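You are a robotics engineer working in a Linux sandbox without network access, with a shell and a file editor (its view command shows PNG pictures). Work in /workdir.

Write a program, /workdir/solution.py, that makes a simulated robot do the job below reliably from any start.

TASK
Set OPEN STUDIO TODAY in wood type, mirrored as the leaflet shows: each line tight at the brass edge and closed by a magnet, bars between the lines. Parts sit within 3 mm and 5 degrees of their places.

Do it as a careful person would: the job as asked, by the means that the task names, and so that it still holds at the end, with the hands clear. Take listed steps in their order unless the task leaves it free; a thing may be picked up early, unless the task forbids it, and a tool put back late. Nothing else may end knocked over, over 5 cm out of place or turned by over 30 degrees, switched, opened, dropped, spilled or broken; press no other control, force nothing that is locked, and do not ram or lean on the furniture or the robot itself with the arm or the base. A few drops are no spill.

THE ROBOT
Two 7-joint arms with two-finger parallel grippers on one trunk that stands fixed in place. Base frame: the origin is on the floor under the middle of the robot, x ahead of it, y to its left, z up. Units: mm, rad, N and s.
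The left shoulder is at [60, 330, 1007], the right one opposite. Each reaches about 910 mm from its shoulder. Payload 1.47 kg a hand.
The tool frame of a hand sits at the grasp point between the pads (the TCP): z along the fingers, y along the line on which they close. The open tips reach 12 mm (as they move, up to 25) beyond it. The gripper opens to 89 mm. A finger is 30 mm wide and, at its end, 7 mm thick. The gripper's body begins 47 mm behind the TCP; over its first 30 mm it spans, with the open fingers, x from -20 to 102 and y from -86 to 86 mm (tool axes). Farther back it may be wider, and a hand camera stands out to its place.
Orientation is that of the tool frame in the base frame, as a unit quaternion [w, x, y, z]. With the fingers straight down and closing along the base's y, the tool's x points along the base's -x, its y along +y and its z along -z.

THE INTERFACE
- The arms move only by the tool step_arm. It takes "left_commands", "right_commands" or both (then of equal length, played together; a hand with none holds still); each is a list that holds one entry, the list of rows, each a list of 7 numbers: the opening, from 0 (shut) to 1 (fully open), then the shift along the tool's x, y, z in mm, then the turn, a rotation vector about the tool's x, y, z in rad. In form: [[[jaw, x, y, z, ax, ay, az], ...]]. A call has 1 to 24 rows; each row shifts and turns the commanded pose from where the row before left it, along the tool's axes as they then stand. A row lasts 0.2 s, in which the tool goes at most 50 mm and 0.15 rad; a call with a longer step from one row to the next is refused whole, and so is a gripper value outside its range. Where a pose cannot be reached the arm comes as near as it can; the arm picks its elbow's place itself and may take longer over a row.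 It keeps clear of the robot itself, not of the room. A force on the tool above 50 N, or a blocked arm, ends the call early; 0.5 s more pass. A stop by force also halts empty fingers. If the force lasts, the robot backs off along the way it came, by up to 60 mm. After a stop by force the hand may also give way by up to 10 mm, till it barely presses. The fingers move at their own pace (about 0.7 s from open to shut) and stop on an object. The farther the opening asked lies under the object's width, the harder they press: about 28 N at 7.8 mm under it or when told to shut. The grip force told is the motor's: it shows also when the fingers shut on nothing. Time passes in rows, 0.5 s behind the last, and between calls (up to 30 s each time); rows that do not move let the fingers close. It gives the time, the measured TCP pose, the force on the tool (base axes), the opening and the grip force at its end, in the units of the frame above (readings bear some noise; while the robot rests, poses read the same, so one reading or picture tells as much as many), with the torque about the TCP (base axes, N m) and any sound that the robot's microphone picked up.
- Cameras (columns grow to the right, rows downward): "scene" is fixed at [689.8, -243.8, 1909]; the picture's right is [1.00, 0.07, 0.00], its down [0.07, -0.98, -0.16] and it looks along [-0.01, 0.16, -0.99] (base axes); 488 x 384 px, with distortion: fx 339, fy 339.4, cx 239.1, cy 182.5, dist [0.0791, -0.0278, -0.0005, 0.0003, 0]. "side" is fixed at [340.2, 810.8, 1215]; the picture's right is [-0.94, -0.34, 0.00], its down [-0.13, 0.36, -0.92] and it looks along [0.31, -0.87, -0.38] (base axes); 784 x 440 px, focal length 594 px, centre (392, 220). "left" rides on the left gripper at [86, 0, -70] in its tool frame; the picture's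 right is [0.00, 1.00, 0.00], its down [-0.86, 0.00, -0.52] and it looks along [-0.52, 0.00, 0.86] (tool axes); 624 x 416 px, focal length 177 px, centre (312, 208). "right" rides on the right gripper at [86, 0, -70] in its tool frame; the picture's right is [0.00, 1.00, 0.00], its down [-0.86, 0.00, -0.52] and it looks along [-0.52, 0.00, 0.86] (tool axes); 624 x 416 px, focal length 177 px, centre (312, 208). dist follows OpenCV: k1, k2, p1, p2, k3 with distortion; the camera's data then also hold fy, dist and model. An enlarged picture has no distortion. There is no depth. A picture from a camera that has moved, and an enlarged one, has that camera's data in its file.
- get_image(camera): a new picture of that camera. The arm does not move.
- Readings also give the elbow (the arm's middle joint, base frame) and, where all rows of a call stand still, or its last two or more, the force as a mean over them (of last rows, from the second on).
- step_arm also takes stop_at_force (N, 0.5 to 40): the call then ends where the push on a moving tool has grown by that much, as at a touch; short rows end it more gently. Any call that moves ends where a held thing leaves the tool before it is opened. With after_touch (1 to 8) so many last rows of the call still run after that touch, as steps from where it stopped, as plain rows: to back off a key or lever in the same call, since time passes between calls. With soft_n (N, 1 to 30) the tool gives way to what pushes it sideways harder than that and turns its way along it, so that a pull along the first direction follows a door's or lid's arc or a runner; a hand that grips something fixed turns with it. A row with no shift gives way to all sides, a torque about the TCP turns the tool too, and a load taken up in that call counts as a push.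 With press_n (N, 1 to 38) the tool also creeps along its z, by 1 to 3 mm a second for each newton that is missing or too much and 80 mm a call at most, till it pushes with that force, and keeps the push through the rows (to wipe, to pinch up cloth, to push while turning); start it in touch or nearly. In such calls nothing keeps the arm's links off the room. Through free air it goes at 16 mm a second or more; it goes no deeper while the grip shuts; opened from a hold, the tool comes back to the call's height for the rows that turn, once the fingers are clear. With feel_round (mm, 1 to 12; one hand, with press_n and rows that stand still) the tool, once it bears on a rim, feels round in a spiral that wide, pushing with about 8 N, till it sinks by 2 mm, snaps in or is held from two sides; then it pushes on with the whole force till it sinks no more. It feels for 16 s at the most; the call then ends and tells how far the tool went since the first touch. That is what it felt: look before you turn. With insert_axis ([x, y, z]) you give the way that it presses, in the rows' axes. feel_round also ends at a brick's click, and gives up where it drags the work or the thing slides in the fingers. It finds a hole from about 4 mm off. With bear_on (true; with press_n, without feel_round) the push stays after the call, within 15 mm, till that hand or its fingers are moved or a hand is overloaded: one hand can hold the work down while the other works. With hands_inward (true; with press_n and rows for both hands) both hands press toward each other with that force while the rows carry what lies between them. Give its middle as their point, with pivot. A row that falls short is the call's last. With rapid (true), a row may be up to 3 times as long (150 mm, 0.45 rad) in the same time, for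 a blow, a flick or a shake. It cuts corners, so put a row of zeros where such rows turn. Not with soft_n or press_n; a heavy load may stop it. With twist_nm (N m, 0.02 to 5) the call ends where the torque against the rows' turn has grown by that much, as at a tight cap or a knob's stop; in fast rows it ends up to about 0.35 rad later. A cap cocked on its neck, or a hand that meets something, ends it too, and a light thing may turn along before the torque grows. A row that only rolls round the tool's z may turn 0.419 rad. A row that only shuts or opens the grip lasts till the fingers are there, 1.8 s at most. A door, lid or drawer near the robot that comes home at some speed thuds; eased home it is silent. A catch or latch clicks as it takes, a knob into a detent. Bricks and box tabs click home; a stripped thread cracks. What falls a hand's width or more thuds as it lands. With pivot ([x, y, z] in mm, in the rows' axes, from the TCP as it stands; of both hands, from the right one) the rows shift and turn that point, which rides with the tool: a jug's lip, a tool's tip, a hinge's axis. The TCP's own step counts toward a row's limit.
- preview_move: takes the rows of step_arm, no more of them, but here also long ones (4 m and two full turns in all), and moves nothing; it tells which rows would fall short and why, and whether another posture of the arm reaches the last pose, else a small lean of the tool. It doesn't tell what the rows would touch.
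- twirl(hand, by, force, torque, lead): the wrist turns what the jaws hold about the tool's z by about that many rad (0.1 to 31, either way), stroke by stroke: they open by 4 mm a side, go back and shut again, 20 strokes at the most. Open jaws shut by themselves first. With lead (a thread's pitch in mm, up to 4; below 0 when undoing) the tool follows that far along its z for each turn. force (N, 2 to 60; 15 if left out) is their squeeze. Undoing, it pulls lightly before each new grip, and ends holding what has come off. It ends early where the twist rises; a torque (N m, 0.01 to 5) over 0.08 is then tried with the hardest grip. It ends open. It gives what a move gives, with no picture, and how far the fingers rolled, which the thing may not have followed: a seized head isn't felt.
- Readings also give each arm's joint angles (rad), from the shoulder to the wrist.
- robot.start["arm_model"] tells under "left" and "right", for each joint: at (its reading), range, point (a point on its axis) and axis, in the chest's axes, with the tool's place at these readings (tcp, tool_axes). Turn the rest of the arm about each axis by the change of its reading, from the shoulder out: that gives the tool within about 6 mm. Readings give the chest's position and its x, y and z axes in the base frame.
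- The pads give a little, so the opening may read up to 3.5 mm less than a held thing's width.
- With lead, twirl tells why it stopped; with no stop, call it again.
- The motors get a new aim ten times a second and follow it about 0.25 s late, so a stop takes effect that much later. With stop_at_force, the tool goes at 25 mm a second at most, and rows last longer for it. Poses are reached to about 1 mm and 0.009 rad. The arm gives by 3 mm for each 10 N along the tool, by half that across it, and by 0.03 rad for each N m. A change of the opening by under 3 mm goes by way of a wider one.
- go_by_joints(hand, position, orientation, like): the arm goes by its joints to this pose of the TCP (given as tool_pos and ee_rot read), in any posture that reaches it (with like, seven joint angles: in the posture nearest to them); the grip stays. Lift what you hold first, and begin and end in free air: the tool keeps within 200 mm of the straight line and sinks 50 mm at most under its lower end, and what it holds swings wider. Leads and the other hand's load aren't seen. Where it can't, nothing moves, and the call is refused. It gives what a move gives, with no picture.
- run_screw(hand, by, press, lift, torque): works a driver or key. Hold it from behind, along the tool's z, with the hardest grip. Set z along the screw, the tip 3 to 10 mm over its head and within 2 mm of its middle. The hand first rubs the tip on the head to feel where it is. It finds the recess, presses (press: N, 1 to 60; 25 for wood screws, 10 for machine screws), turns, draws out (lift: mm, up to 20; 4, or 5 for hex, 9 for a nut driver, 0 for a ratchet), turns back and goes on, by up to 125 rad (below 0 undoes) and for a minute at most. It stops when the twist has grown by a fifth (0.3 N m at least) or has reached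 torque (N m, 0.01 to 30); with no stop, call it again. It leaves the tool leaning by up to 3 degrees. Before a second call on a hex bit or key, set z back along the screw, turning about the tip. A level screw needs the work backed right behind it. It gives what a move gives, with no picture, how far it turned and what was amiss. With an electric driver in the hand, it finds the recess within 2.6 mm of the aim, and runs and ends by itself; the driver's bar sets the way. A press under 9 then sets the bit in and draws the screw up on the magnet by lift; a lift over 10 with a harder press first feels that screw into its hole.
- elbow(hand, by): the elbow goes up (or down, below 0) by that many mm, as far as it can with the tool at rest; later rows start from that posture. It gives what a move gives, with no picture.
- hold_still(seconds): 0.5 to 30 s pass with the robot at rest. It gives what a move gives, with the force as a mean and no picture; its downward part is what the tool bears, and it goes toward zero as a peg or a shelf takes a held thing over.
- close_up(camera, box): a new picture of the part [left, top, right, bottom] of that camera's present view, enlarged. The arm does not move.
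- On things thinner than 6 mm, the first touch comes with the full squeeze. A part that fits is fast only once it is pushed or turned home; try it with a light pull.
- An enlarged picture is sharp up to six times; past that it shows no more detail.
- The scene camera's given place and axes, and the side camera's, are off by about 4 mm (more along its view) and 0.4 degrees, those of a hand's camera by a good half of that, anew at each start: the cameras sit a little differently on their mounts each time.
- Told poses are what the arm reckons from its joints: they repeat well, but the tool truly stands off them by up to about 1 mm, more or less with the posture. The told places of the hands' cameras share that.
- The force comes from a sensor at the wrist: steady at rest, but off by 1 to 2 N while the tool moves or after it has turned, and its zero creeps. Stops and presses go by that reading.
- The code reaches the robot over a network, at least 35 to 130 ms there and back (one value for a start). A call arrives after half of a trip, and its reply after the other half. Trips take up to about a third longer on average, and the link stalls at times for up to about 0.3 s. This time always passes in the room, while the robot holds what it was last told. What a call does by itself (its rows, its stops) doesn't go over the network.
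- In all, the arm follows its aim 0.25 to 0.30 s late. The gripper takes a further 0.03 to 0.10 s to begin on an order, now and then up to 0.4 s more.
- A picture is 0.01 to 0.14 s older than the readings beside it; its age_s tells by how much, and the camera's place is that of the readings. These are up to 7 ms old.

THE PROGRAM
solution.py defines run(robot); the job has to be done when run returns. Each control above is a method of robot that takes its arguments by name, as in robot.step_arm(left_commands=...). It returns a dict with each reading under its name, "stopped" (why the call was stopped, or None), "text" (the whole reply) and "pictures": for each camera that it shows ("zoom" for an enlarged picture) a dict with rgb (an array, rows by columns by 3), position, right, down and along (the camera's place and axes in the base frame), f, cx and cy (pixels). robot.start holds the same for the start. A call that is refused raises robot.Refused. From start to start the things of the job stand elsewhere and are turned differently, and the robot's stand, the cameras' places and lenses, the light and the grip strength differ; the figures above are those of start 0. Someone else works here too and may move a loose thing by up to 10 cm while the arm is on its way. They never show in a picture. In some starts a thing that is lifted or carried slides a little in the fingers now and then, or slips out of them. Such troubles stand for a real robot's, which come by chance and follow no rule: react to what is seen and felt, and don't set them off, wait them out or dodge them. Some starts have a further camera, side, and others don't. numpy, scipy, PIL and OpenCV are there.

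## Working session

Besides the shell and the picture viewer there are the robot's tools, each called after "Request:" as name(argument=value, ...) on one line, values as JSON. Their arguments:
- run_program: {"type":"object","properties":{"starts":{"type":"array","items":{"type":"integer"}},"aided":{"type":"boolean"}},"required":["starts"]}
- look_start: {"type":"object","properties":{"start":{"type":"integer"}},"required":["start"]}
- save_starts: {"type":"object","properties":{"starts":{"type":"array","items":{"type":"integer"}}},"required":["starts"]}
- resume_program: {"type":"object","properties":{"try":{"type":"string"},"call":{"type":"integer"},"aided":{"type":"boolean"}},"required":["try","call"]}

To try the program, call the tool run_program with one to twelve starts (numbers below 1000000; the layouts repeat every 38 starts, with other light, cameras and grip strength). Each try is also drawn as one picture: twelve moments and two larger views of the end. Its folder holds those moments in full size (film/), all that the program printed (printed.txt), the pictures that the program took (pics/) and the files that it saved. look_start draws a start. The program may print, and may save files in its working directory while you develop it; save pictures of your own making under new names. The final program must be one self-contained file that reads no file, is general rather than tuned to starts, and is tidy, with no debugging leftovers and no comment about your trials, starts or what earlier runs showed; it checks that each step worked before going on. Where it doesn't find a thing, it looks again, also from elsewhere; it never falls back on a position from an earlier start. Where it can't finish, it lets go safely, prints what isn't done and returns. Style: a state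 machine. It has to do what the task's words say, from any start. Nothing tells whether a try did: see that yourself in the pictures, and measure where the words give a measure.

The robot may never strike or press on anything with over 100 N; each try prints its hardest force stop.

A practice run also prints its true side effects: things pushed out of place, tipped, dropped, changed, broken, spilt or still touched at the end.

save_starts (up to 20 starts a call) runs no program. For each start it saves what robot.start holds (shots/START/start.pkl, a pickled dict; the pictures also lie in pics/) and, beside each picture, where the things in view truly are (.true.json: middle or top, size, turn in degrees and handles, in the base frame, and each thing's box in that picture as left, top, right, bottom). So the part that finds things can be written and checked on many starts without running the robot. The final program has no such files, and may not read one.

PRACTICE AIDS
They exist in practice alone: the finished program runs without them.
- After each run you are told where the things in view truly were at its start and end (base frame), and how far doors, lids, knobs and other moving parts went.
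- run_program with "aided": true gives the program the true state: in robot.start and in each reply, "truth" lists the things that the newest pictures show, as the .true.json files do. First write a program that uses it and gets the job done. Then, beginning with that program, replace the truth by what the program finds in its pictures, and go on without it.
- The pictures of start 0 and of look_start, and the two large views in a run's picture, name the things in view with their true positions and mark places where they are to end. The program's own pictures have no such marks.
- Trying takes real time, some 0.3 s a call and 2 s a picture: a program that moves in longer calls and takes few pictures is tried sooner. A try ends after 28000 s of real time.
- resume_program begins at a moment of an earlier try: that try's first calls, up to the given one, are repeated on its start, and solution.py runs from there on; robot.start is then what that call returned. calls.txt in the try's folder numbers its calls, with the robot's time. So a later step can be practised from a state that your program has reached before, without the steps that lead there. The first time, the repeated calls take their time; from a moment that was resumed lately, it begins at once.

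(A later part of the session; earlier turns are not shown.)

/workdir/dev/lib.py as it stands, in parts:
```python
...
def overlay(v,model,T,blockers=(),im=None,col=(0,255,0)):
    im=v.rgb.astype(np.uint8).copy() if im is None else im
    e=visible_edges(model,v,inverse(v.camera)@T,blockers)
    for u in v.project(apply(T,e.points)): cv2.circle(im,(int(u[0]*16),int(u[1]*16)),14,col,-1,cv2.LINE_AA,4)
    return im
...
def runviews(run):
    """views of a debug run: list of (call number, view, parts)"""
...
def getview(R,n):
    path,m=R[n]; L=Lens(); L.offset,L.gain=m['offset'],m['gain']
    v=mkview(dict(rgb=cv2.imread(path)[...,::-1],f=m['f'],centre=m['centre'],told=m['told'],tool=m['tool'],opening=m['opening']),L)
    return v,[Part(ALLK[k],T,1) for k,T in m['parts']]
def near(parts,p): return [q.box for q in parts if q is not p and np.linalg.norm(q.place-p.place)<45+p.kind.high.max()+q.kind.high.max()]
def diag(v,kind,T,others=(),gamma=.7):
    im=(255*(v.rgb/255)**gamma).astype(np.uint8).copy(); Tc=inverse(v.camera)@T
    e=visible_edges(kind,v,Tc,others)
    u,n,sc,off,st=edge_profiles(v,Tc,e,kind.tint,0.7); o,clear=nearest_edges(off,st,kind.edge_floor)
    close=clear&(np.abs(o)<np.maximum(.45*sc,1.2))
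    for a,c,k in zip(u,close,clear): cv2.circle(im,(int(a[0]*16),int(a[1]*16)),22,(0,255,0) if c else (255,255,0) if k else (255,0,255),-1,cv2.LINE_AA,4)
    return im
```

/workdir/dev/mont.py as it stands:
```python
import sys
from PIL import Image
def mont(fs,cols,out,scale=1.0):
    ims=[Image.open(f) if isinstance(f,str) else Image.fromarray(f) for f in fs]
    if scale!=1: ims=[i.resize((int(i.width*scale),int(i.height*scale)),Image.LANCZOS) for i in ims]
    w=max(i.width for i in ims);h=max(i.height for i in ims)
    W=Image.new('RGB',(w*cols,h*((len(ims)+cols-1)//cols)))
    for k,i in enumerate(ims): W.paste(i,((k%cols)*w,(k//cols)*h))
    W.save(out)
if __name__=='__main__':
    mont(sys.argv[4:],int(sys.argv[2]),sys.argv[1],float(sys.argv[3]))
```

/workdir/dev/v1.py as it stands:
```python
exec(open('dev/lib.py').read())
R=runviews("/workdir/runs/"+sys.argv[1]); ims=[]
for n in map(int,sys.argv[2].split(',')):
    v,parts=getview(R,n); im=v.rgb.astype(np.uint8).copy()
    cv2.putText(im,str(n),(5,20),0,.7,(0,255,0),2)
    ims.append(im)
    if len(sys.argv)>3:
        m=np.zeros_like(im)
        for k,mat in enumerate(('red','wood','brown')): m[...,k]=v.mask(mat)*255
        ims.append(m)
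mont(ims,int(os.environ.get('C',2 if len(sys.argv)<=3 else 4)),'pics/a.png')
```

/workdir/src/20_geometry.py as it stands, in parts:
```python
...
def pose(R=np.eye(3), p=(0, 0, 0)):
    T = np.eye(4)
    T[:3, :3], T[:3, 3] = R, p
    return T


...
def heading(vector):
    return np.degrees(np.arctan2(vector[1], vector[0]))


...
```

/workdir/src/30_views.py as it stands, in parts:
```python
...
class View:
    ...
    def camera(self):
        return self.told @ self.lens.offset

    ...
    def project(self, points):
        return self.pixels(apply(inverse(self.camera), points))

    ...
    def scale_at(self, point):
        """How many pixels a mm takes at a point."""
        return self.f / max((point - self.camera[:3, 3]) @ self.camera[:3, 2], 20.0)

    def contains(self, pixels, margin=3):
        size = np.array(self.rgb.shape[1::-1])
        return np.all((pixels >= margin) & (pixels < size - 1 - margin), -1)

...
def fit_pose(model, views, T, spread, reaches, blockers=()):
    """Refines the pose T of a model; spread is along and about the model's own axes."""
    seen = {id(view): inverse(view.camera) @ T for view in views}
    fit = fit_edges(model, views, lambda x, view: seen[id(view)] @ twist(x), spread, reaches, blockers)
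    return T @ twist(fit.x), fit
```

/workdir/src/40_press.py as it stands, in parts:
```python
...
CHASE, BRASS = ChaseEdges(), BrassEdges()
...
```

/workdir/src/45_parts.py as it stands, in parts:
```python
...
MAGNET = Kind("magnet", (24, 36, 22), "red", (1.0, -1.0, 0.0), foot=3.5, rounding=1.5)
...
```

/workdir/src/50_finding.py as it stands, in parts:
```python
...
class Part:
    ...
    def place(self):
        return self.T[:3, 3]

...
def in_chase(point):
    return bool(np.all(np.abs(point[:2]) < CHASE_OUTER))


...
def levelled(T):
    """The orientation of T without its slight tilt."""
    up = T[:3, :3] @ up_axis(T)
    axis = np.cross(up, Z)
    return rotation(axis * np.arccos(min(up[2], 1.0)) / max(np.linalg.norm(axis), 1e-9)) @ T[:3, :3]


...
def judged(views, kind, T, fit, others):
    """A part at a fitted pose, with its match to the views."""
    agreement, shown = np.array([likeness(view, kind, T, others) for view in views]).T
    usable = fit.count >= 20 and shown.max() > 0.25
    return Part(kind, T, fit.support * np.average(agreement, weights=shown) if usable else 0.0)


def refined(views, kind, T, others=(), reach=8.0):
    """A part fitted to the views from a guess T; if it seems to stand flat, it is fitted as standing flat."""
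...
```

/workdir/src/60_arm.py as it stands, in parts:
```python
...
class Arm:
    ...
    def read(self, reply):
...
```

View /workdir/runs/017_start27/film.png

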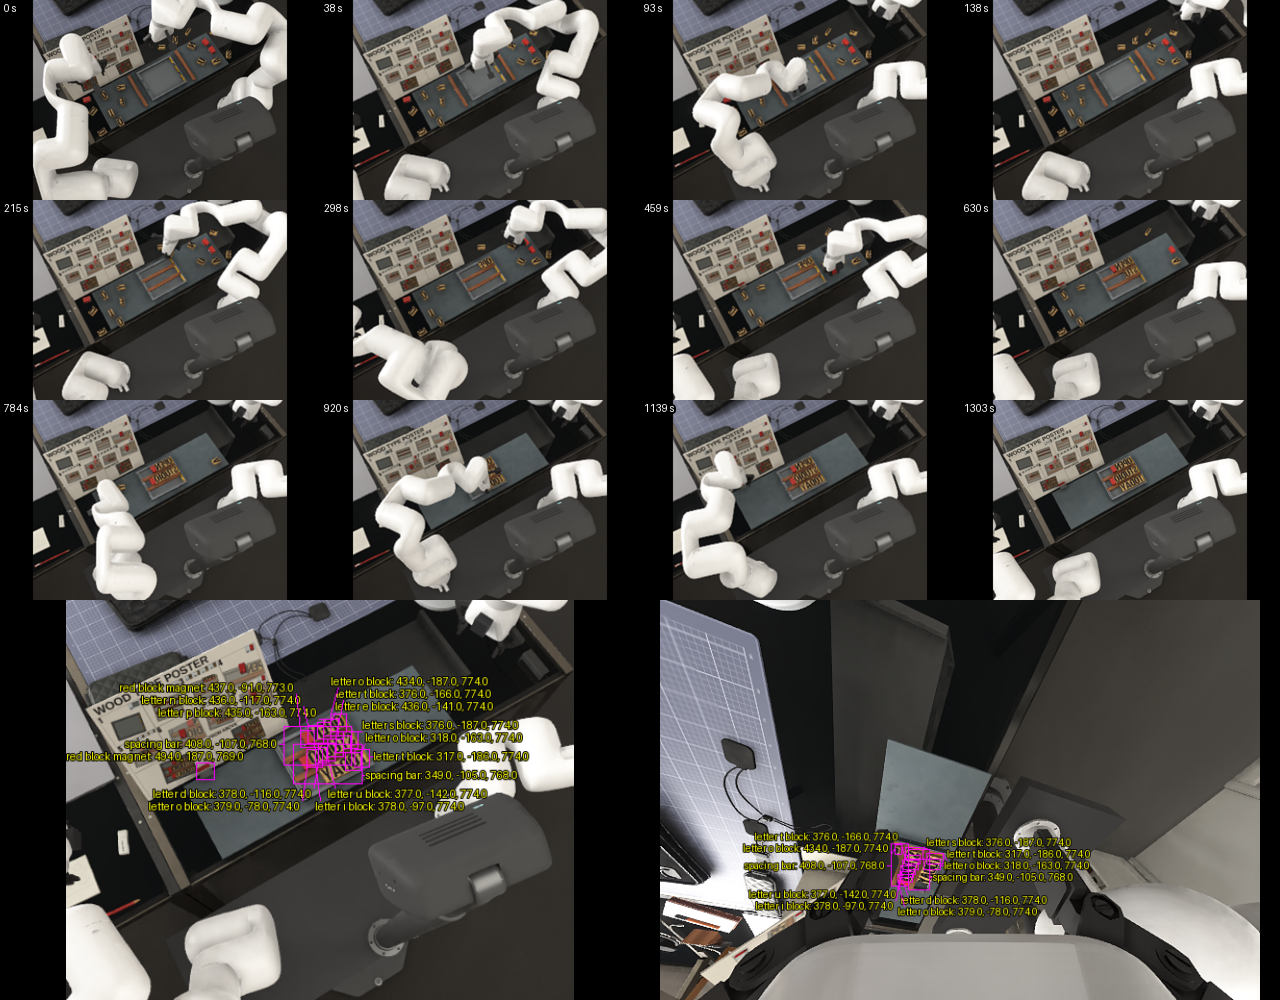

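```bash
cd /workdir && awk '/magnet of OPEN/{f=1} /S of STUDIO/{f=0} f' runs/017_start27/log.txt | cut -c1-150; awk '$1>=262 && $1<=280' runs/017_start27/steps.txt | sed 's/\[[-0-9., ]*,[-0-9., ]*\]//' | cut -c1-220; sed -n 665,680p runs/017_start27/calls.txt | tr '\n' ';'
```

```text
214  574 the magnet of OPEN <- magnet at (91, 395) left cost 0.5 gap 7.0 to [58. 21. 11.] lean 10
220  590   hover 1.0 [-0.5  0.4 -0. ] 0.1 z -1.0
223  597   shut 36.0 of 36.0 [0.4 0.3 0.1] [0.  0.2 0. ]
226  604   halt: stopped in row 10 (left hand): the held thing left the tool; the commanded pose is now the measured one [ 12.  177.5   0.7] 38.0 [-0.
227  605    None [ 70. 211.  73.]
232  612   nothing red [115. 291.   6.]
233  614   found Y at (56, 213) 0.99 z 7.5 yaw -20 [ 0. -0.  1.]
234  616   found D at (62, 310) 0.97 z 7.5 yaw 97 [-0. -0.  1.]
237  621   nothing red [115. 291.   6.]
250  659   nothing red [115. 291.   6.]
250  660 the magnet of OPEN <- magnet at (58, -316) right cost 2.8 gap 4.0 to [58. 21. 11.] lean 20
254  674   hover 0.97 [ 0.1 -0.8  0. ] 0.2 z 7.0
257  681   shut 36.0 of 36.0 [-0.3  0.4 -0.6] [-0.1  0.2 -0.1]
262  701   anchor [ 0.26 -0.15  0.31] -0.02 0.88 499
263  702   in hand 0.67 [-0.31  2.17  1.62] [-0.23 -0.09 -0.01]
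265  706   above [-0.35  0.16 18.6 ] [ 0.08 -0.25  0.33]
266  708   above [ 0.25 -0.04 14.8 ] [-0.1   0.48 -0.21]
267  713   lowered [-0.15 -0.14  1.1 ] drop 1.2 [ 0.2 -0.4 -0.2] False
268  717   pushed 1.49 [ 0.1  1.8 -0.2] True
269  721   pushed 0.29 [ 0.1  8.7 -0.4] False
273  730   measured N 0.8 [-0.73 -1.15  0.  ] 0.0 True
273  730   measured magnet 0.97 [ 0.38  0.   -0.  ] 0.3 True
276  738   shut 36.0 of 36.0 [ 0.3 -0.   0.1] [-2.3  0.5  0.9]
277  743   pushed -1.22 [ 0.1 -0.7  1.6] True
281  751   measured N 0.93 [-0.45 -3.09  0.  ] 1.6 False
281  751   measured magnet 0.99 [ 1.89 -0.46 -0.56] 7.8 False
281  752 the N of OPEN <- N at (58, -12) right cost 5.0 gap 2.5 to [   0. -160.    8.] lean 0
285  764   hover 1.0 [-0.3  1.  -0. ] 0.0 z 11.5
288  771   shut 39.9 of 40.0 [ 0.4  0.  -0.3] [-0.   0.2  0.1]
293  790   down [-0.1 -0.  -0.3] [-0.2  0.1  0.4]
296  796 the N of OPEN <- magnet at (60, 17) right cost 4.4 gap 2.5 to [ -60. -160.    7.] lean 2
299  804   hover 0.83 [-0.4  0.6  0.6] 7.8 z 11.0
302  811   shut 36.0 of 36.0 [ 0.2 -0.1  0.3] [-1.6  0.1  2.3]
307  831   down [ 0.9 -0.1  0.4] [0.  0.  0.1]
310  837 the N of OPEN <- N at (0, -160) right cost 0.0 gap 7.0 to [58. -5. 12.] lean 0
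313  841   hover 0.98 [-0.3 -0.7 -0. ] 0.2 z 7.5
316  848   shut 39.9 of 40.0 [-0.   0.2 -0.2] [-0.1  0.1  0. ]
320  860   anchor [-0.   -0.41 -0.79] -0.67 0.57 524
321  861   in hand 0.77 [-0.03  0.82 -0.95] [ 0.65  0.03 -0.22]
323  864   above [ 0.41  0.54 19.81] [ 0.01 -0.14  0.11]
324  867   lowered [ 0.5   1.14 19.81] drop 0.9 [-0.3  0.3  1.5] True
326  871   anchor [ 0.21 -0.05  0.81] -0.62 0.73 531
327  872   in hand 0.77 [-0.15  0.09  0.22] [ 0.15 -0.03 -0.16]
329  876   above [ 0.29 -0.03 19.43] [ 0.07 -0.1   0.08]
330  879   lowered [ 0.47  0.67 19.33] drop 1.1 [-0.1  0.1  1. ] True
332  884   anchor [ 0.04  0.24 -0.33] -0.26 0.85 520
333  885   in hand 0.8 [ 0.25 -0.12 -0.21] [ 0.02 -0.19  0.02]
335  890   above [ 0.23  0.02 19.26] [-0.07 -0.13 -0.29]
336  892   lowered [-0.1   1.01 18.56] drop 1.0 [-0.1  0.2 -0.2] True
338  896   anchor [-0.08  0.08  0.27] -0.02 0.84 524
339  897   in hand 0.79 [-0.    0.41  0.14] [-0.01 -0.   -0.04]
341  901   above [-0.21  0.71 19.23] [-0.08 -0.14  0.02]
342  903   above [-0.29  0.11 14.23] [-0.08 -0.14  0.02]
343  907   lowered [-0.29  0.31  9.33] drop 1.2 [-0.2  0.2  0.2] True
345  912   anchor [ 0.1  -0.06 -0.16] 0.0 0.86 536
346  913   in hand 0.78 [-0.05  0.1  -2.87] [ 0.94 -0.06  0.02]
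348  916   above [-0.58  0.54 18.65] [ 0.13 -0.13  0.04]
349  919   above [ 0.23  0.27 14.45] [ 0.13 -0.13  0.04]
350  924   lowered [ 0.58 -1.12  1.05] drop 0.3 [ 0.5 -0.1 -0.1] False
351  928   pushed 0.5 [0.4 1.9 0. ] True
355  935   measured N 0.99 [-0.51  0.04  0.  ] 0.1 True
355  935 the magnet of OPEN <- magnet at (-60, -160) right cost 0.0 gap 7.0 to [58. 21. 11.] lean 0
358  940   hover 0.99 [ 4.5 -2.  -0. ] 1.7 z 7.0
361  947   shut 36.0 of 36.0 [-0.3 -0.3 -0. ] [-0.1  0.1  0.4]
365  959   anchor [-0.41  0.24 -0.13] -0.08 0.87 457
366  960   in hand 0.86 [-0.4  -0.11 -0.84] [ 0.28  0.2  -0.52]
368  963   above [-0.61 -0.52 18.8 ] [-0.04 -0.13 -0.35]
369  965   above [-0.05  0.8  14.6 ] [-0.04 -0.13  0.13]
370  969   lowered [ 0.1  -0.59  0.2 ] drop 0.3 [ 0.1  0.2 -0.7] False
371  974   pushed -0.66 [ 0.3  2.  -0.2] True
375  980   measured N 1.0 [-0.1  -0.33  0.  ] 0.3 True
375  980   measured magnet 1.0 [ 0.66 -0.55 -0.  ] 0.3 True
264 right [436.2 -74.3 827.7]  [-0.1 -0.4 -0.9] 36.0 | right joints allow a turn about the tool's z of: [3.491, -2.967]
265 right [436.5 -74.3 820.2]  [-0.2  0.1 -0.1] 36.0 | right joints allow a turn about the tool's z of: [3.491, -2.967]
266 right [437.1 -74.5 816.4]  [ 0.3  0.  -0.7] 36.0 | right joints allow a turn about the tool's z of: [3.491, -2.967]
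267 right [436.7 -74.6 802.7]  [ 0.2 -0.4 -0.2] 36.0 | right joints allow a turn about the tool's z of: [3.316, -2.967]
268 right [436.7 -77.2 803.1]  [ 0.1  1.8 -0.2] 36.0 | right joints allow a turn about the tool's z of: [3.491, -2.967] / stopped in row 6 (right hand): the force on the tool changed by as much as was asked; the commande
269 right [436.7 -78.4 803.5]  [ 0.1  8.7 -0.4] 36.0 | right joints allow a turn about the tool's z of: [3.491, -2.967]
270 right [436.8 -77.4 803.6]  [ 0.  -0.3 -0.2] 40.9 | right joints allow a turn about the tool's z of: [3.491, -2.967]
271 right [436.7 -83.3 817.3]  [-0.2 -0.2 -0.2] 40.9 | right joints allow a turn about the tool's z of: [3.491, -2.967]
272 right [436.5 -82.7 842.5]  [-0.2 -0.2 -0.2] 40.9 | right joints allow a turn about the tool's z of: [3.491, -2.967]
274 right [436.9 -67.8 827.6]  [-0.3  0.1 -0.1] 40.9 | right joints allow a turn about the tool's z of: [3.491, -2.967]
275 right [437.6 -76.8 804.5]  [ 0.1  0.1 -0.1] 40.9 | right joints allow a turn about the tool's z of: [3.491, -2.967]
276 right [437.1 -76.5 804.8]  [-2.3  0.5  0.9] 36.0 | right joints allow a turn about the tool's z of: [3.491, -2.967]
277 right [438.  -77.7 805.2]  [ 0.1 -0.7  1.6] 36.0 | right joints allow a turn about the tool's z of: [3.491, -2.967] / stopped in row 4 (right hand): the force on the tool changed by as much as was asked; the commande
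278 right [437.1 -77.1 804.2]  [ 0.1 -0.1 -0.1] 40.9 | right joints allow a turn about the tool's z of: [3.491, -2.967]
279 right [437.3 -77.6 819.2]  [-0.2 -0.  -0.1] 40.9 | right joints allow a turn about the tool's z of: [3.491, -2.967]
280 right [437.3 -77.4 844. ]  [-0.1 -0.  -0.1] 40.9 | right joints allow a turn about the tool's z of: [3.491, -2.967]
665 933.1 s preview_move;666 938.5 s step_arm;667 939.5 s step_arm;668 939.6 s preview_move;669 943.8 s step_arm;670 943.9 s get_image;671 944.0 s preview_move;672 948.2 s step_arm;673 948.3 s preview_move;674 952.7 s step_arm;675 952.8 s get_image;676 952.9 s preview_move;677 955.3 s step_arm;678 955.4 s get_image;679 955.4 s close_up;680 955.9 s preview_move;
```

```bash
cd /workdir && awk '$1>=680 && $1<=720' runs/017_start27/calls.txt | grep close_up | tr '\n' ';'; C=3 python dev/v1.py 017_start27 679,692,$(awk '$1>=693 && $1<=720' runs/017_start27/calls.txt | grep close_up | cut -d' ' -f1 | head -4 | paste -sd,)
```

```text
692 971.6 s close_up;695 976.2 s close_up;699 983.0 s close_up;705 994.5 s close_up;714 1007.7 s close_up;718 1011.0 s close_up;
```

View /workdir/pics/a.png

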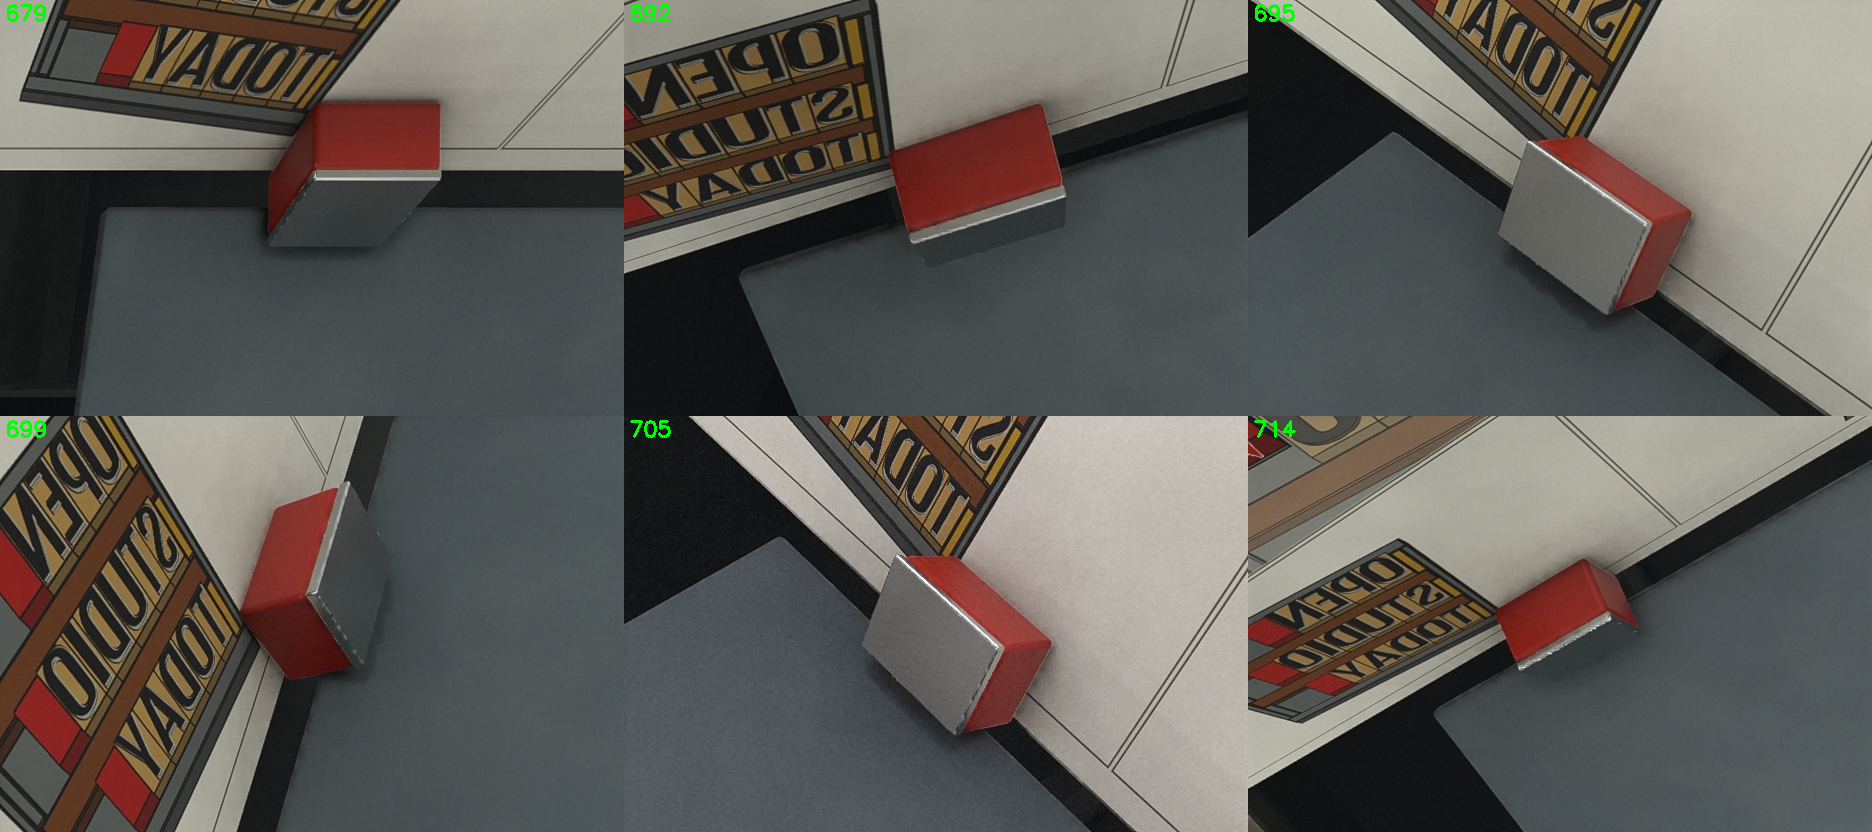

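```bash
cd /workdir && for r in 14 36 30; do echo == $r; grep -n -A16 "left the tool" runs/017_start$r/log.txt | grep -v "above\|anchor" | cut -c1-130; done | head -100
```

```text
== 14
154:372 1037   halt: stopped in row 16 (right hand): the held thing left the tool; the commanded pose is now the measured one [-0.
155-373 1039    None [-70. 154.  62.]
156-381 1055   found Y at (40, 201) 1.0 z 7.5 yaw -17 [0. 0. 1.]
157-382 1057   found O at (-20, 210) 1.0 z 7.5 yaw 10 [-0.  0.  1.]
158-383 1058   found I at (-73, 161) 1.0 z 7.5 yaw -4 [-0. -0.  1.]
159-383 1058 the I of STUDIO <- I at (-73, 161) left cost 0.1 gap 7.0 to [ 0. 14. 12.] lean 0
160-386 1063   hover 1.0 [-0.7  0.4  0. ] 0.0 z 7.5
161-389 1069   shut 39.9 of 40.0 [0.5 0.2 0.1] [ 0.2 -0.2 -0.2]
163-394 1083   in hand 0.74 [0.62 1.47 0.52] [ 0.94  0.02 -0.08]
166-398 1093   lowered [-0.31 -0.11  2.49] drop 2.5 [-0.1  0.2  0. ] False
167-399 1098   pushed 0.19 [ 0.1  1.3 -0.5] True
168-403 1105   measured I 1.0 [-0.1   0.34  0.  ] 0.1 True
169-403 1105 the O of STUDIO <- O at (-90, 393) left cost 0.0 gap 7.0 to [ 0. 33. 12.] lean 0
170-406 1111   hover 0.98 [0.3 1.6 0. ] 0.2 z -0.5
--
239:631 1684   halt: stopped in row 12 (left hand): the held thing left the tool; the commanded pose is now the measured one [ 15.
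240-632 1686    None [-44.  59.  76.]
241-637 1691   found O at (-29, 140) 1.0 z 7.5 yaw 163 [-0. -0.  1.]
242-637 1692 the O of TODAY <- O at (-29, 140) left cost 1.4 gap 7.0 to [-58. -54.  12.] lean 10
243-640 1696   hover 1.0 [-0.2  0.3  0. ] 0.1 z 7.5
244-643 1702   shut 39.9 of 40.0 [ 0.4  0.  -0.3] [0.1 0.1 0. ]
246-648 1713   in hand 0.86 [0.52 1.44 0.36] [ 0.67 -0.15  0.16]
249-652 1724   lowered [ 0.07 -0.54  0.85] drop 0.3 [-0.4 -0.5  0.9] False
250-653 1729   pushed -0.14 [ 0.1  0.7 -0.2] True
251-657 1736   measured O 0.99 [0.12 0.38 0.  ] 0.1 True
252-657 1736 the D of TODAY <- D at (76, 295) left cost 0.1 gap 7.0 to [-58. -28.  12.] lean 5
253-660 1741   hover 0.9 [-0.9  2.2  0. ] 0.0 z 7.5
254-663 1747   shut 39.9 of 40.0 [ 0.2  0.1 -0.4] [ 0.  -0.1  0.1]
== 36
147:336  888   halt: stopped in row 9 (right hand): the held thing left the tool; the commanded pose is now the measured one [ 119
148-337  890    None [ 127. -219.   77.]
149-342  897   found U at (157, -262) 1.0 z -0.5 yaw 118 [-0. -0.  1.]
150-342  897 the U of STUDIO <- U at (157, -262) right cost 0.0 gap 7.0 to [  0. -30.  12.] lean 0
151-345  902   hover 1.0 [ 0.4 -0.1  0. ] 0.2 z -0.5
152-348  907   shut 40.0 of 40.0 [ 0.2 -0.3 -0. ] [-0.  -0.5  0.4]
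154-354  926   in hand 0.73 [-0.62 -1.53 -1.06] [-0.43 -0.04  0.05]
157-358  938   lowered [0.25 0.56 0.42] drop 0.7 [-0.4 -0.2  0.4] False
158-359  944   pushed -2.33 [0.2 4.2 0.1] False
159-363  951   measured U 0.9 [-0.25  0.14  0.  ] 0.2 True
160-363  951 the D of STUDIO <- D at (94, 284) right cost 0.6 gap 7.0 to [ 0. -4. 12.] lean 0
161-366  958   hover 1.0 [-0.5  1.1  0. ] 0.0 z 7.5
162-369  963   shut 40.0 of 40.0 [-0.6 -0.  -0.1] [0.2 0.1 0. ]
== 30
42:109  289   halt: stopped in row 8 (left hand): the held thing left the tool; the commanded pose is now the measured one [ 21.7 
43-110  290    None [ -8. 106.  59.]
44-115  298   found bar at (-1, 142) 0.99 z 0.3 yaw -90 [-0.06 -0.01  1.  ]
45-116  300   found E at (-37, 212) 1.0 z 7.5 yaw 143 [-0.  0.  1.]
46-116  300 a bar <- bar at (-1, 142) left cost 1.0 gap 7.0 to [-29.   0.   6.] lean 4
47-119  306   hover 0.98 [ 0.  -0.1  1. ] 3.6 z 1.3
48-122  314   shut 18.1 of 18.0 [ 0.3 -0.2  0.6] [-0.2 -0.2  0.6]
50-127  328   in hand 0.86 [-1.23 -0.05 -0.69] [ 0.12 -0.15 -0.31]
53-131  342   lowered [-0.34 -0.34  0.4 ] drop 0.3 [ 0.3 -0.3  0.1] False
54-135  350   measured bar 0.96 [-0.27 -0.17 -0.01] 0.1 True
55-135  350 the O of OPEN <- O at (-73, 262) right cost 0.9 gap 7.0 to [ 58. -75.  12.] lean 10
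56-140  365   hover 1.0 [-1.  -0.3 -0. ] 0.3 z 7.5
57-143  372   shut 40.0 of 40.0 [-0.   0.1  0.3] [-0.2  0.4 -0.1]
58:146  378   halt: stopped in row 8 (right hand): the held thing left the tool; the commanded pose is now the measured one [-93.3
59-147  380    None [-56. 209.  77.]
60-154  398   found O at (-0, 262) 1.0 z 7.5 yaw 90 [0. 0. 1.]
61-155  401   found E at (-37, 212) 1.0 z 7.5 yaw 143 [-0. -0.  1.]
62-155  401 the O of OPEN <- O at (-0, 262) left cost 3.7 gap 7.0 to [ 58. -75.  12.] lean 25
63-158  408   hover 0.98 [ 0.3  0.8 -0. ] 0.0 z 7.5
64-161  417   shut 40.0 of 40.0 [ 0.2 -0.1  0.4] [-0.5  0.6  2.7]
66-167  438   in hand 0.75 [-0.8  -1.56 -0.39] [ 0.35 -0.48 -0.12]
69-171  453   lowered [-0.52 -0.24  1.33] drop 1.6 [-0.3 -0.  -0.2] False
70-172  458   pushed -2.54 [-0.8  3.1  0.7] False
71-176  464   measured O 0.76 [-0.01 -1.34  0.  ] 0.1 True
72-176  464 the P of OPEN <- P at (151, -409) right cost 0.6 gap 7.0 to [ 58. -50.  12.] lean 10
73-181  479   hover 1.0 [-0.3  0.5 -0. ] 0.2 z -0.5
74-184  485   shut 40.0 of 40.0 [-0.4 -0.1  0.3] [0.1 0.  0. ]
```

```bash
cd /workdir && for r in 14 17 36 27 30 24; do echo == $r; grep "preview\|swung\|swing\|halt\|no plan" runs/017_start$r/log.txt | grep -v "left the tool" | cut -c1-150 | head -12; done; grep -h "anchor" runs/017_start30/log.txt | cut -c1-60 | awk '{printf "%s | ", $0} NR%3==0{print ""}'
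```

```text
== 14
3   17   swung right [-2.424, 0.901, 2.299, 2.253, -0.627, 1.581, 1.319]
6   31   swung left [-2.423, 0.894, 2.297, 2.25, -0.625, 1.585, 1.319]
== 17
3   16   swung right [-2.424, 0.899, 2.299, 2.253, -0.627, 1.583, 1.325]
6   32   swung left [-2.421, 0.894, 2.293, 2.246, -0.621, 1.585, 1.314]
== 36
4   15   swung right [-2.424, 0.897, 2.299, 2.25, -0.623, 1.581, 1.325]
7   31   swung left [-2.419, 0.901, 2.297, 2.25, -0.628, 1.587, 1.323]
== 27
4   18   swung right [-2.424, 0.899, 2.299, 2.251, -0.625, 1.583, 1.316]
7   31   swung left [-2.419, 0.902, 2.295, 2.248, -0.625, 1.587, 1.321]
== 30
4   16   swung right [-2.424, 0.897, 2.299, 2.251, -0.625, 1.583, 1.316]
7   32   swung left [-2.426, 0.902, 2.302, 2.257, -0.627, 1.58, 1.326]
644 1590   preview left hand would fall short: row 3, 4, 5 (row 3: joint 1 at its end (1 is at the shoulder); short by 9.0 mm and 0.035 rad; another p
647 1596   swing refused left [0.546, -0.768, -0.775, 2.267, -0.504, 1.491, 1.201]
782 1878 no plan for magnet at (-1, 54)
789 1889 no plan for magnet at (-1, 52)
793 1895 no plan for magnet at (-1, 53)
== 24
4   16   swung right [-2.423, 0.901, 2.297, 2.25, -0.621, 1.583, 1.323]
7   33   swung left [-2.424, 0.895, 2.297, 2.25, -0.621, 1.585, 1.321]
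88  238   anchor [ 0.45 -0.43 -0.36] 0.03 0.83 573 | 126  328   anchor [-0.04 -0.08 -0.41] 0.01 0.9 589 | 166  436   anchor [0.57 0.93 0.19] 0.03 0.64 387 | 
188  496   anchor [0.37 0.44 0.48] 0.01 0.8 543 | 212  559   anchor [-0.08  2.67 -0.54] -0.0 0.78 375 | 235  622   anchor [ 0.2  -0.44 -0.15] -0.04 0.79 554 | 
257  684   anchor [-0.22  0.   -0.22] 0.06 0.79 545 | 279  750   anchor [-0.16  0.26 -0.01] 0.08 0.89 407 | 299  802   anchor [-0.31 -0.14 -0.45] -0.08 0.88 354 | 
321  857   anchor [-0.2  -0.25  0.52] -0.05 0.82 251 | 350  923   anchor [ 0.15 -0.04  0.69] -0.12 0.88 477 | 373  976   anchor [ 0.26  0.62 -0.09] 0.05 0.71 468 | 
397 1034   anchor [-0.01 -0.37 -0.2 ] 0.09 0.86 486 | 418 1082   anchor [-0.23  0.11 -0.45] 0.02 0.91 433 | 439 1140   anchor [-0.4   0.91  0.08] 0.0 0.88 432 | 
490 1247   anchor [-0.14  1.   -0.22] -0.04 0.71 427 | 510 1288   anchor [-0.08  0.85 -0.1 ] 0.0 0.75 405 | 546 1370   anchor [ 0.32 -0.55 -0.03] 0.02 0.68 420 | 
568 1421   anchor [-0.15 -0.61 -0.35] -0.0 0.86 398 | 603 1498   anchor [-0.12  0.51  0.91] -0.1 0.89 339 | 624 1548   anchor [ 0.08 -0.5  -0.72] 0.03 0.78 320 | 
651 1608   anchor [-0.01 -0.69  0.02] -0.04 0.53 358 | 675 1662   anchor [ 0.08 -0.16  0.49] -0.08 0.82 360 | 695 1700   anchor [-0.09 -0.24 -0.1 ] 0.02 0.83 385 | 
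718 1749   anchor [-0.01  0.37  0.25] -0.01 0.55 239 | 742 1804   anchor [-0.07  0.36 -0.44] 0.05 0.87 324 | 762 1843   anchor [-1.05  0.34  0.55] -0.12 0.87 237 | 
775 1870   anchor [1.08 0.29 0.77] 0.29 0.83 480 | 800 1904   anchor [-0.05 -0.27 -0.06] -0.04 0.82 455 | 
```

```bash
cd /workdir && cat > dev/t6.py <<'E'
exec(open('dev/lib.py').read())
R=runviews('/workdir/runs/'+sys.argv[1]); ims=[]
for n in map(int,sys.argv[2].split(',')):
    v,parts=getview(R,n)
    B=[p.box for p in parts]
    for dy in (-6,-4,-2,0,2,4,6):
        T,fit=fit_pose(CHASE,[v],pose(p=(0,dy,0)),(1.5,1.5,.7,0,0,.004),(1.5,1.0,.7,.6,.5),B)
        print(n,dy,T[:3,3].round(2),round(heading(T[:3,0]),2),round(fit.support,2),fit.count)
    im=overlay(v,CHASE,np.eye(4),B); cv2.putText(im,str(n),(5,20),0,.7,(0,255,0),2); ims.append(im)
mont(ims,2,'pics/a.png')
E
python dev/t6.py 017_start30 166,212,373,490; grep -h "<-" runs/017_start30/log.txt | cut -c1-80 | head -14
```

```text
166 -6 [ 0.56 -7.41  0.21] 0.01 0.62 377
166 -4 [ 0.54 -1.54  0.24] 0.06 0.67 377
166 -2 [ 0.57 -1.45  0.25] 0.05 0.69 377
166 0 [0.57 0.93 0.19] 0.03 0.64 387
166 2 [0.6  3.29 0.24] 0.0 0.68 381
166 4 [0.58 3.4  0.26] 0.03 0.69 381
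166 6 [0.57 7.14 0.23] 0.05 0.67 386
212 -6 [-0.07 -6.14 -0.54] 0.01 0.6 480
212 -4 [-0.04 -3.98 -0.49] 0.03 0.67 442
212 -2 [-0.07 -1.83 -0.52] 0.01 0.77 380
212 0 [-0.08  2.67 -0.54] -0.0 0.78 375
212 2 [-0.07  2.76 -0.54] 0.01 0.78 374
212 4 [-0.07  2.8  -0.53] 0.0 0.78 374
212 6 [-0.07  6.37 -0.53] 0.01 0.77 371
373 -6 [ 0.3  -5.03  0.08] 0.05 0.72 509
373 -4 [ 0.26 -3.37 -0.16] 0.05 0.83 508
373 -2 [ 0.28 -1.6  -0.01] 0.04 0.63 523
373 0 [ 0.26  0.62 -0.09] 0.05 0.71 468
373 2 [ 0.27  2.32 -0.1 ] 0.07 0.65 466
373 4 [ 0.26  4.66 -0.1 ] 0.07 0.69 439
373 6 [ 0.26  6.64 -0.  ] 0.02 0.67 426
490 -6 [-0.17 -5.11 -0.27] -0.07 0.74 417
490 -4 [-0.15 -4.33 -0.22] -0.05 0.93 418
490 -2 [-0.14 -3.07 -0.19] -0.03 0.72 422
490 0 [-0.14  1.   -0.22] -0.04 0.71 427
490 2 [-0.14  1.82 -0.22] -0.05 0.72 427
490 4 [-0.13  3.6  -0.2 ] -0.02 0.79 431
490 6 [-0.13  5.74 -0.22] -0.03 0.69 399
78  209 a bar <- bar at (1, -146) right cost 0.0 gap 7.0 to [29.  0.  6.] lean 0
97  259 a bar <- bar at (-0, 147) left cost 0.0 gap 7.0 to [-29.   0.   6.] lean
116  300 a bar <- bar at (-1, 142) left cost 1.0 gap 7.0 to [-29.   0.   6.] lea
135  350 the O of OPEN <- O at (-73, 262) right cost 0.9 gap 7.0 to [ 58. -75.  
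155  401 the O of OPEN <- O at (-0, 262) left cost 3.7 gap 7.0 to [ 58. -75.  12
176  464 the P of OPEN <- P at (151, -409) right cost 0.6 gap 7.0 to [ 58. -50. 
198  524 the E of OPEN <- E at (-37, 212) left cost 1.8 gap 7.0 to [ 58. -29.  1
222  587 the E of OPEN <- E at (59, -36) right cost 1.0 gap 2.5 to [ 58. -29.  1
245  647 the N of OPEN <- N at (-57, -214) right cost 0.0 gap 7.0 to [58. -4. 12
267  714 the magnet of OPEN <- magnet at (73, -319) right cost 0.1 gap 7.0 to [5
289  776 the S of STUDIO <- S at (161, -211) right cost 0.7 gap 7.0 to [  0. -77
309  826 the T of STUDIO <- T at (-77, 417) left cost 0.5 gap 7.0 to [  0. -56. 
331  882 the U of STUDIO <- U at (2, -395) right cost 3.0 gap 2.5 to [  0. -32. 
336  894 the U of STUDIO <- U at (2, -394) right cost 3.1 gap 2.5 to [  0. -32. 
```

View /workdir/pics/a.png

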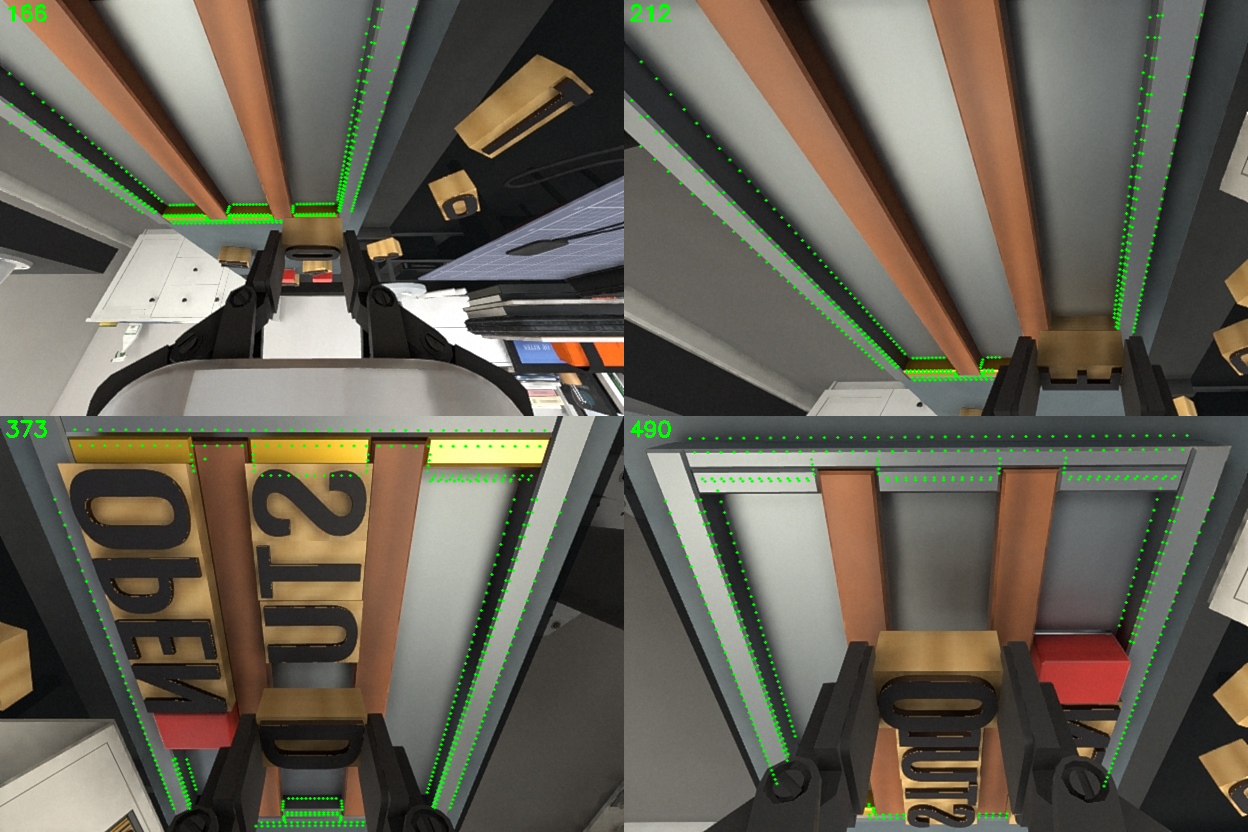

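```bash
cd /workdir && cat src/20_geometry.py && cat > dev/t7.py <<'E'
exec(open('dev/lib.py').read())
for run,n in (('017_start30',777),('017_start27',912),('017_start27',913),('017_start27',281),('017_start30',782)):
    R=runviews('/workdir/runs/'+run); v,parts=getview(R,n)
    for p in parts:
        if p.kind is MAGNET and in_chase(p.place) and v.contains(v.project(p.place)):
            o=near(parts,p)
            s=refined([v],MAGNET,p.T,o,2.5)
            T0=pose(levelled(p.T),(*p.place[:2],11))
            f=judged([v],MAGNET,*fit_pose(MAGNET,[v],T0,(3,3,.03,0,0,.1),(3,2,1.5,1,.7),o),o)
            print(run,n,p.place.round(1),'free',s.place.round(1),s.T[2,:3].round(2),round(s.match,2),'flat',f.place.round(1),round(heading(f.T[:3,0]),1),round(f.match,2))
E
python dev/t7.py
```

```text
# --------------------------------------------------------------------------- geometry

X, Y, Z = np.eye(3)


def rotation(vector):
    return cv2.Rodrigues(np.asarray(vector, float))[0]


def rotation_vector(matrix):
    return Rotation.from_matrix(matrix).as_rotvec()


def turn(axis, degrees):
    return rotation(axis * np.radians(degrees))


def pose(R=np.eye(3), p=(0, 0, 0)):
    T = np.eye(4)
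    T[:3, :3], T[:3, 3] = R, p
    return T


def inverse(T):
    return pose(T[:3, :3].T, -T[:3, :3].T @ T[:3, 3])


def apply(T, points):
    return np.asarray(points, float) @ T[:3, :3].T + T[:3, 3]


def twist(x):
    """The pose of a shift x[:3] and a rotation vector x[3:6]."""
    return pose(rotation(x[3:6]), x[:3])


def shifted(T, shift):
    return pose(T[:3, :3], T[:3, 3] + shift)


def heading(vector):
    return np.degrees(np.arctan2(vector[1], vector[0]))


def wrapped(degrees):
    return (degrees + 180) % 360 - 180


def degrees_between(A, B):
    return np.degrees(np.arccos(np.clip((np.sum(A[:3, :3] * B[:3, :3]) - 1) / 2, -1, 1)))


def distance(A, B):
    return np.linalg.norm(A[:3, 3] - B[:3, 3])


def differ(A, B):
    return distance(A, B) > 0.01 or degrees_between(A, B) > 0.01


def corners(low, high):
    return np.array(list(product(*zip(low, high))), float)


def along(a, b, spacing):
    """Evenly spread points on the segment from a to b, its ends left out."""
    a, b = np.asarray(a, float), np.asarray(b, float)
    n = max(1, round(np.linalg.norm(b - a) / spacing))
    return a + (b - a) * ((np.arange(n) + 0.5) / n)[:, None]


def hidden(eye, points, boxes):
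    """Which points lie behind one of the boxes, each given as (pose, low corner, high corner)."""
    result = np.zeros(len(points), bool)
    for T, low, high in boxes:
        back = inverse(T)
        start = apply(back, points)
        ray = apply(back, eye) - start
        ray[np.abs(ray) < 1e-9] = 1e-9
        t0, t1 = (np.asarray(low) - start) / ray, (np.asarray(high) - start) / ray
        enter, leave = np.minimum(t0, t1).max(1), np.maximum(t0, t1).min(1)
        result |= (enter < leave) & (enter < 1) & (leave * np.linalg.norm(ray, axis=1) > 0.6)
    return result
017_start30 777 [-58.7  44.1  11. ] free [-58.6  44.1  11. ] [0. 0. 1.] 0.98 flat [-58.6  44.1  11. ] -90.9 0.98
017_start27 912 [59.2 16.5 11. ] free [59.2 16.6  9. ] [-0.    0.03  1.  ] 1.0 flat [59.  16.5 11. ] -89.5 0.82
017_start27 912 [-1.7 53.2 11. ] free [-2.5 54.1  8.6] [-0.07 -0.03  1.  ] 0.96 flat [-3.3 54.7 11. ] -89.2 0.77
017_start27 913 [59.8 16.7  8.3] free [59.3 16.8 11. ] [-0. -0.  1.] 0.92 flat [59.3 16.8 11. ] -89.0 0.96
017_start27 913 [-1.7 53.2 11. ] free [-1.8 53.1 11. ] [-0.  0.  1.] 0.85 flat [-1.8 53.1 11. ] -90.1 0.8
017_start27 281 [60.  15.8 11. ] free [60.4 16.5 10.4] [ 0.14 -0.    0.99] 0.99 flat [60.4 17.1 11. ] -90.4 0.97Traceback (most recent call last):
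  File "/workdir/dev/t7.py", line 3, in <module>
    R=runviews('/workdir/runs/'+run); v,parts=getview(R,n)
                                              ~~~~~~~^^^^^
  File "<string>", line 47, in getview
KeyError: 782
```

```bash
cd /workdir && cat > dev/t7.py <<'E'
exec(open('dev/lib.py').read())
ims=[]
for run,n in (('017_start30',776),('017_start27',912),('017_start27',913)):
    R=runviews('/workdir/runs/'+run); v,parts=getview(R,n)
    for p in parts:
        if p.kind is MAGNET and in_chase(p.place) and v.contains(v.project(p.place)):
            o=near(parts,p)
            s=refined([v],MAGNET,p.T,o,2.5)
            T0=pose(levelled(p.T),(*p.place[:2],11))
            f=judged([v],MAGNET,*fit_pose(MAGNET,[v],T0,(3,3,.03,0,0,.1),(3,2,1.5,1,.7),o),o)
            print(run,n,p.place.round(1),'free',s.place.round(1),s.T[2,:3].round(2),round(s.match,2),'flat',f.place.round(1),round(heading(f.T[:3,0]),1),round(f.match,2),v.camera[:3,3].round(),v.scale_at(p.place))
            u=v.project(p.place).astype(int)
            for q in (s,f):
                im=diag(v,MAGNET,q.T,o); im=cv2.copyMakeBorder(im,100,100,100,100,0)[u[1]+10:u[1]+190,u[0]+10:u[0]+190]
                ims.append(cv2.resize(im,(400,400),interpolation=cv2.INTER_CUBIC))
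mont(ims[:8],4,'pics/a.png')
E
python dev/t7.py
```

```text
017_start30 776 [ 0.5 53.4 11. ] free [ 0.1 52.6 11. ] [-0.  0.  1.] 0.93 flat [ 0.1 52.6 11. ] -90.3 0.94 [ 39.  19. 225.] 3.2309380655097826
017_start30 776 [-58.7  44.1  11. ] free [-58.6  44.   11. ] [0. 0. 1.] 1.0 flat [-58.6  44.   11. ] -91.1 1.0 [ 39.  19. 225.] 2.8038912657352597
017_start27 912 [59.2 16.5 11. ] free [59.2 16.6  9. ] [-0.    0.03  1.  ] 1.0 flat [59.  16.5 11. ] -89.5 0.82 [ 33.  27. 225.] 3.015222756467669
017_start27 912 [-1.7 53.2 11. ] free [-2.5 54.1  8.6] [-0.07 -0.03  1.  ] 0.96 flat [-3.3 54.7 11. ] -89.2 0.77 [ 33.  27. 225.] 2.797095746164207
017_start27 913 [59.8 16.7  8.3] free [59.3 16.8 11. ] [-0. -0.  1.] 0.92 flat [59.3 16.8 11. ] -89.0 0.96 [ 33.  27. 225.] 3.084444250486438
017_start27 913 [-1.7 53.2 11. ] free [-1.8 53.1 11. ] [-0.  0.  1.] 0.85 flat [-1.8 53.1 11. ] -90.1 0.8 [ 33.  27. 225.] 2.8930250716087613
```

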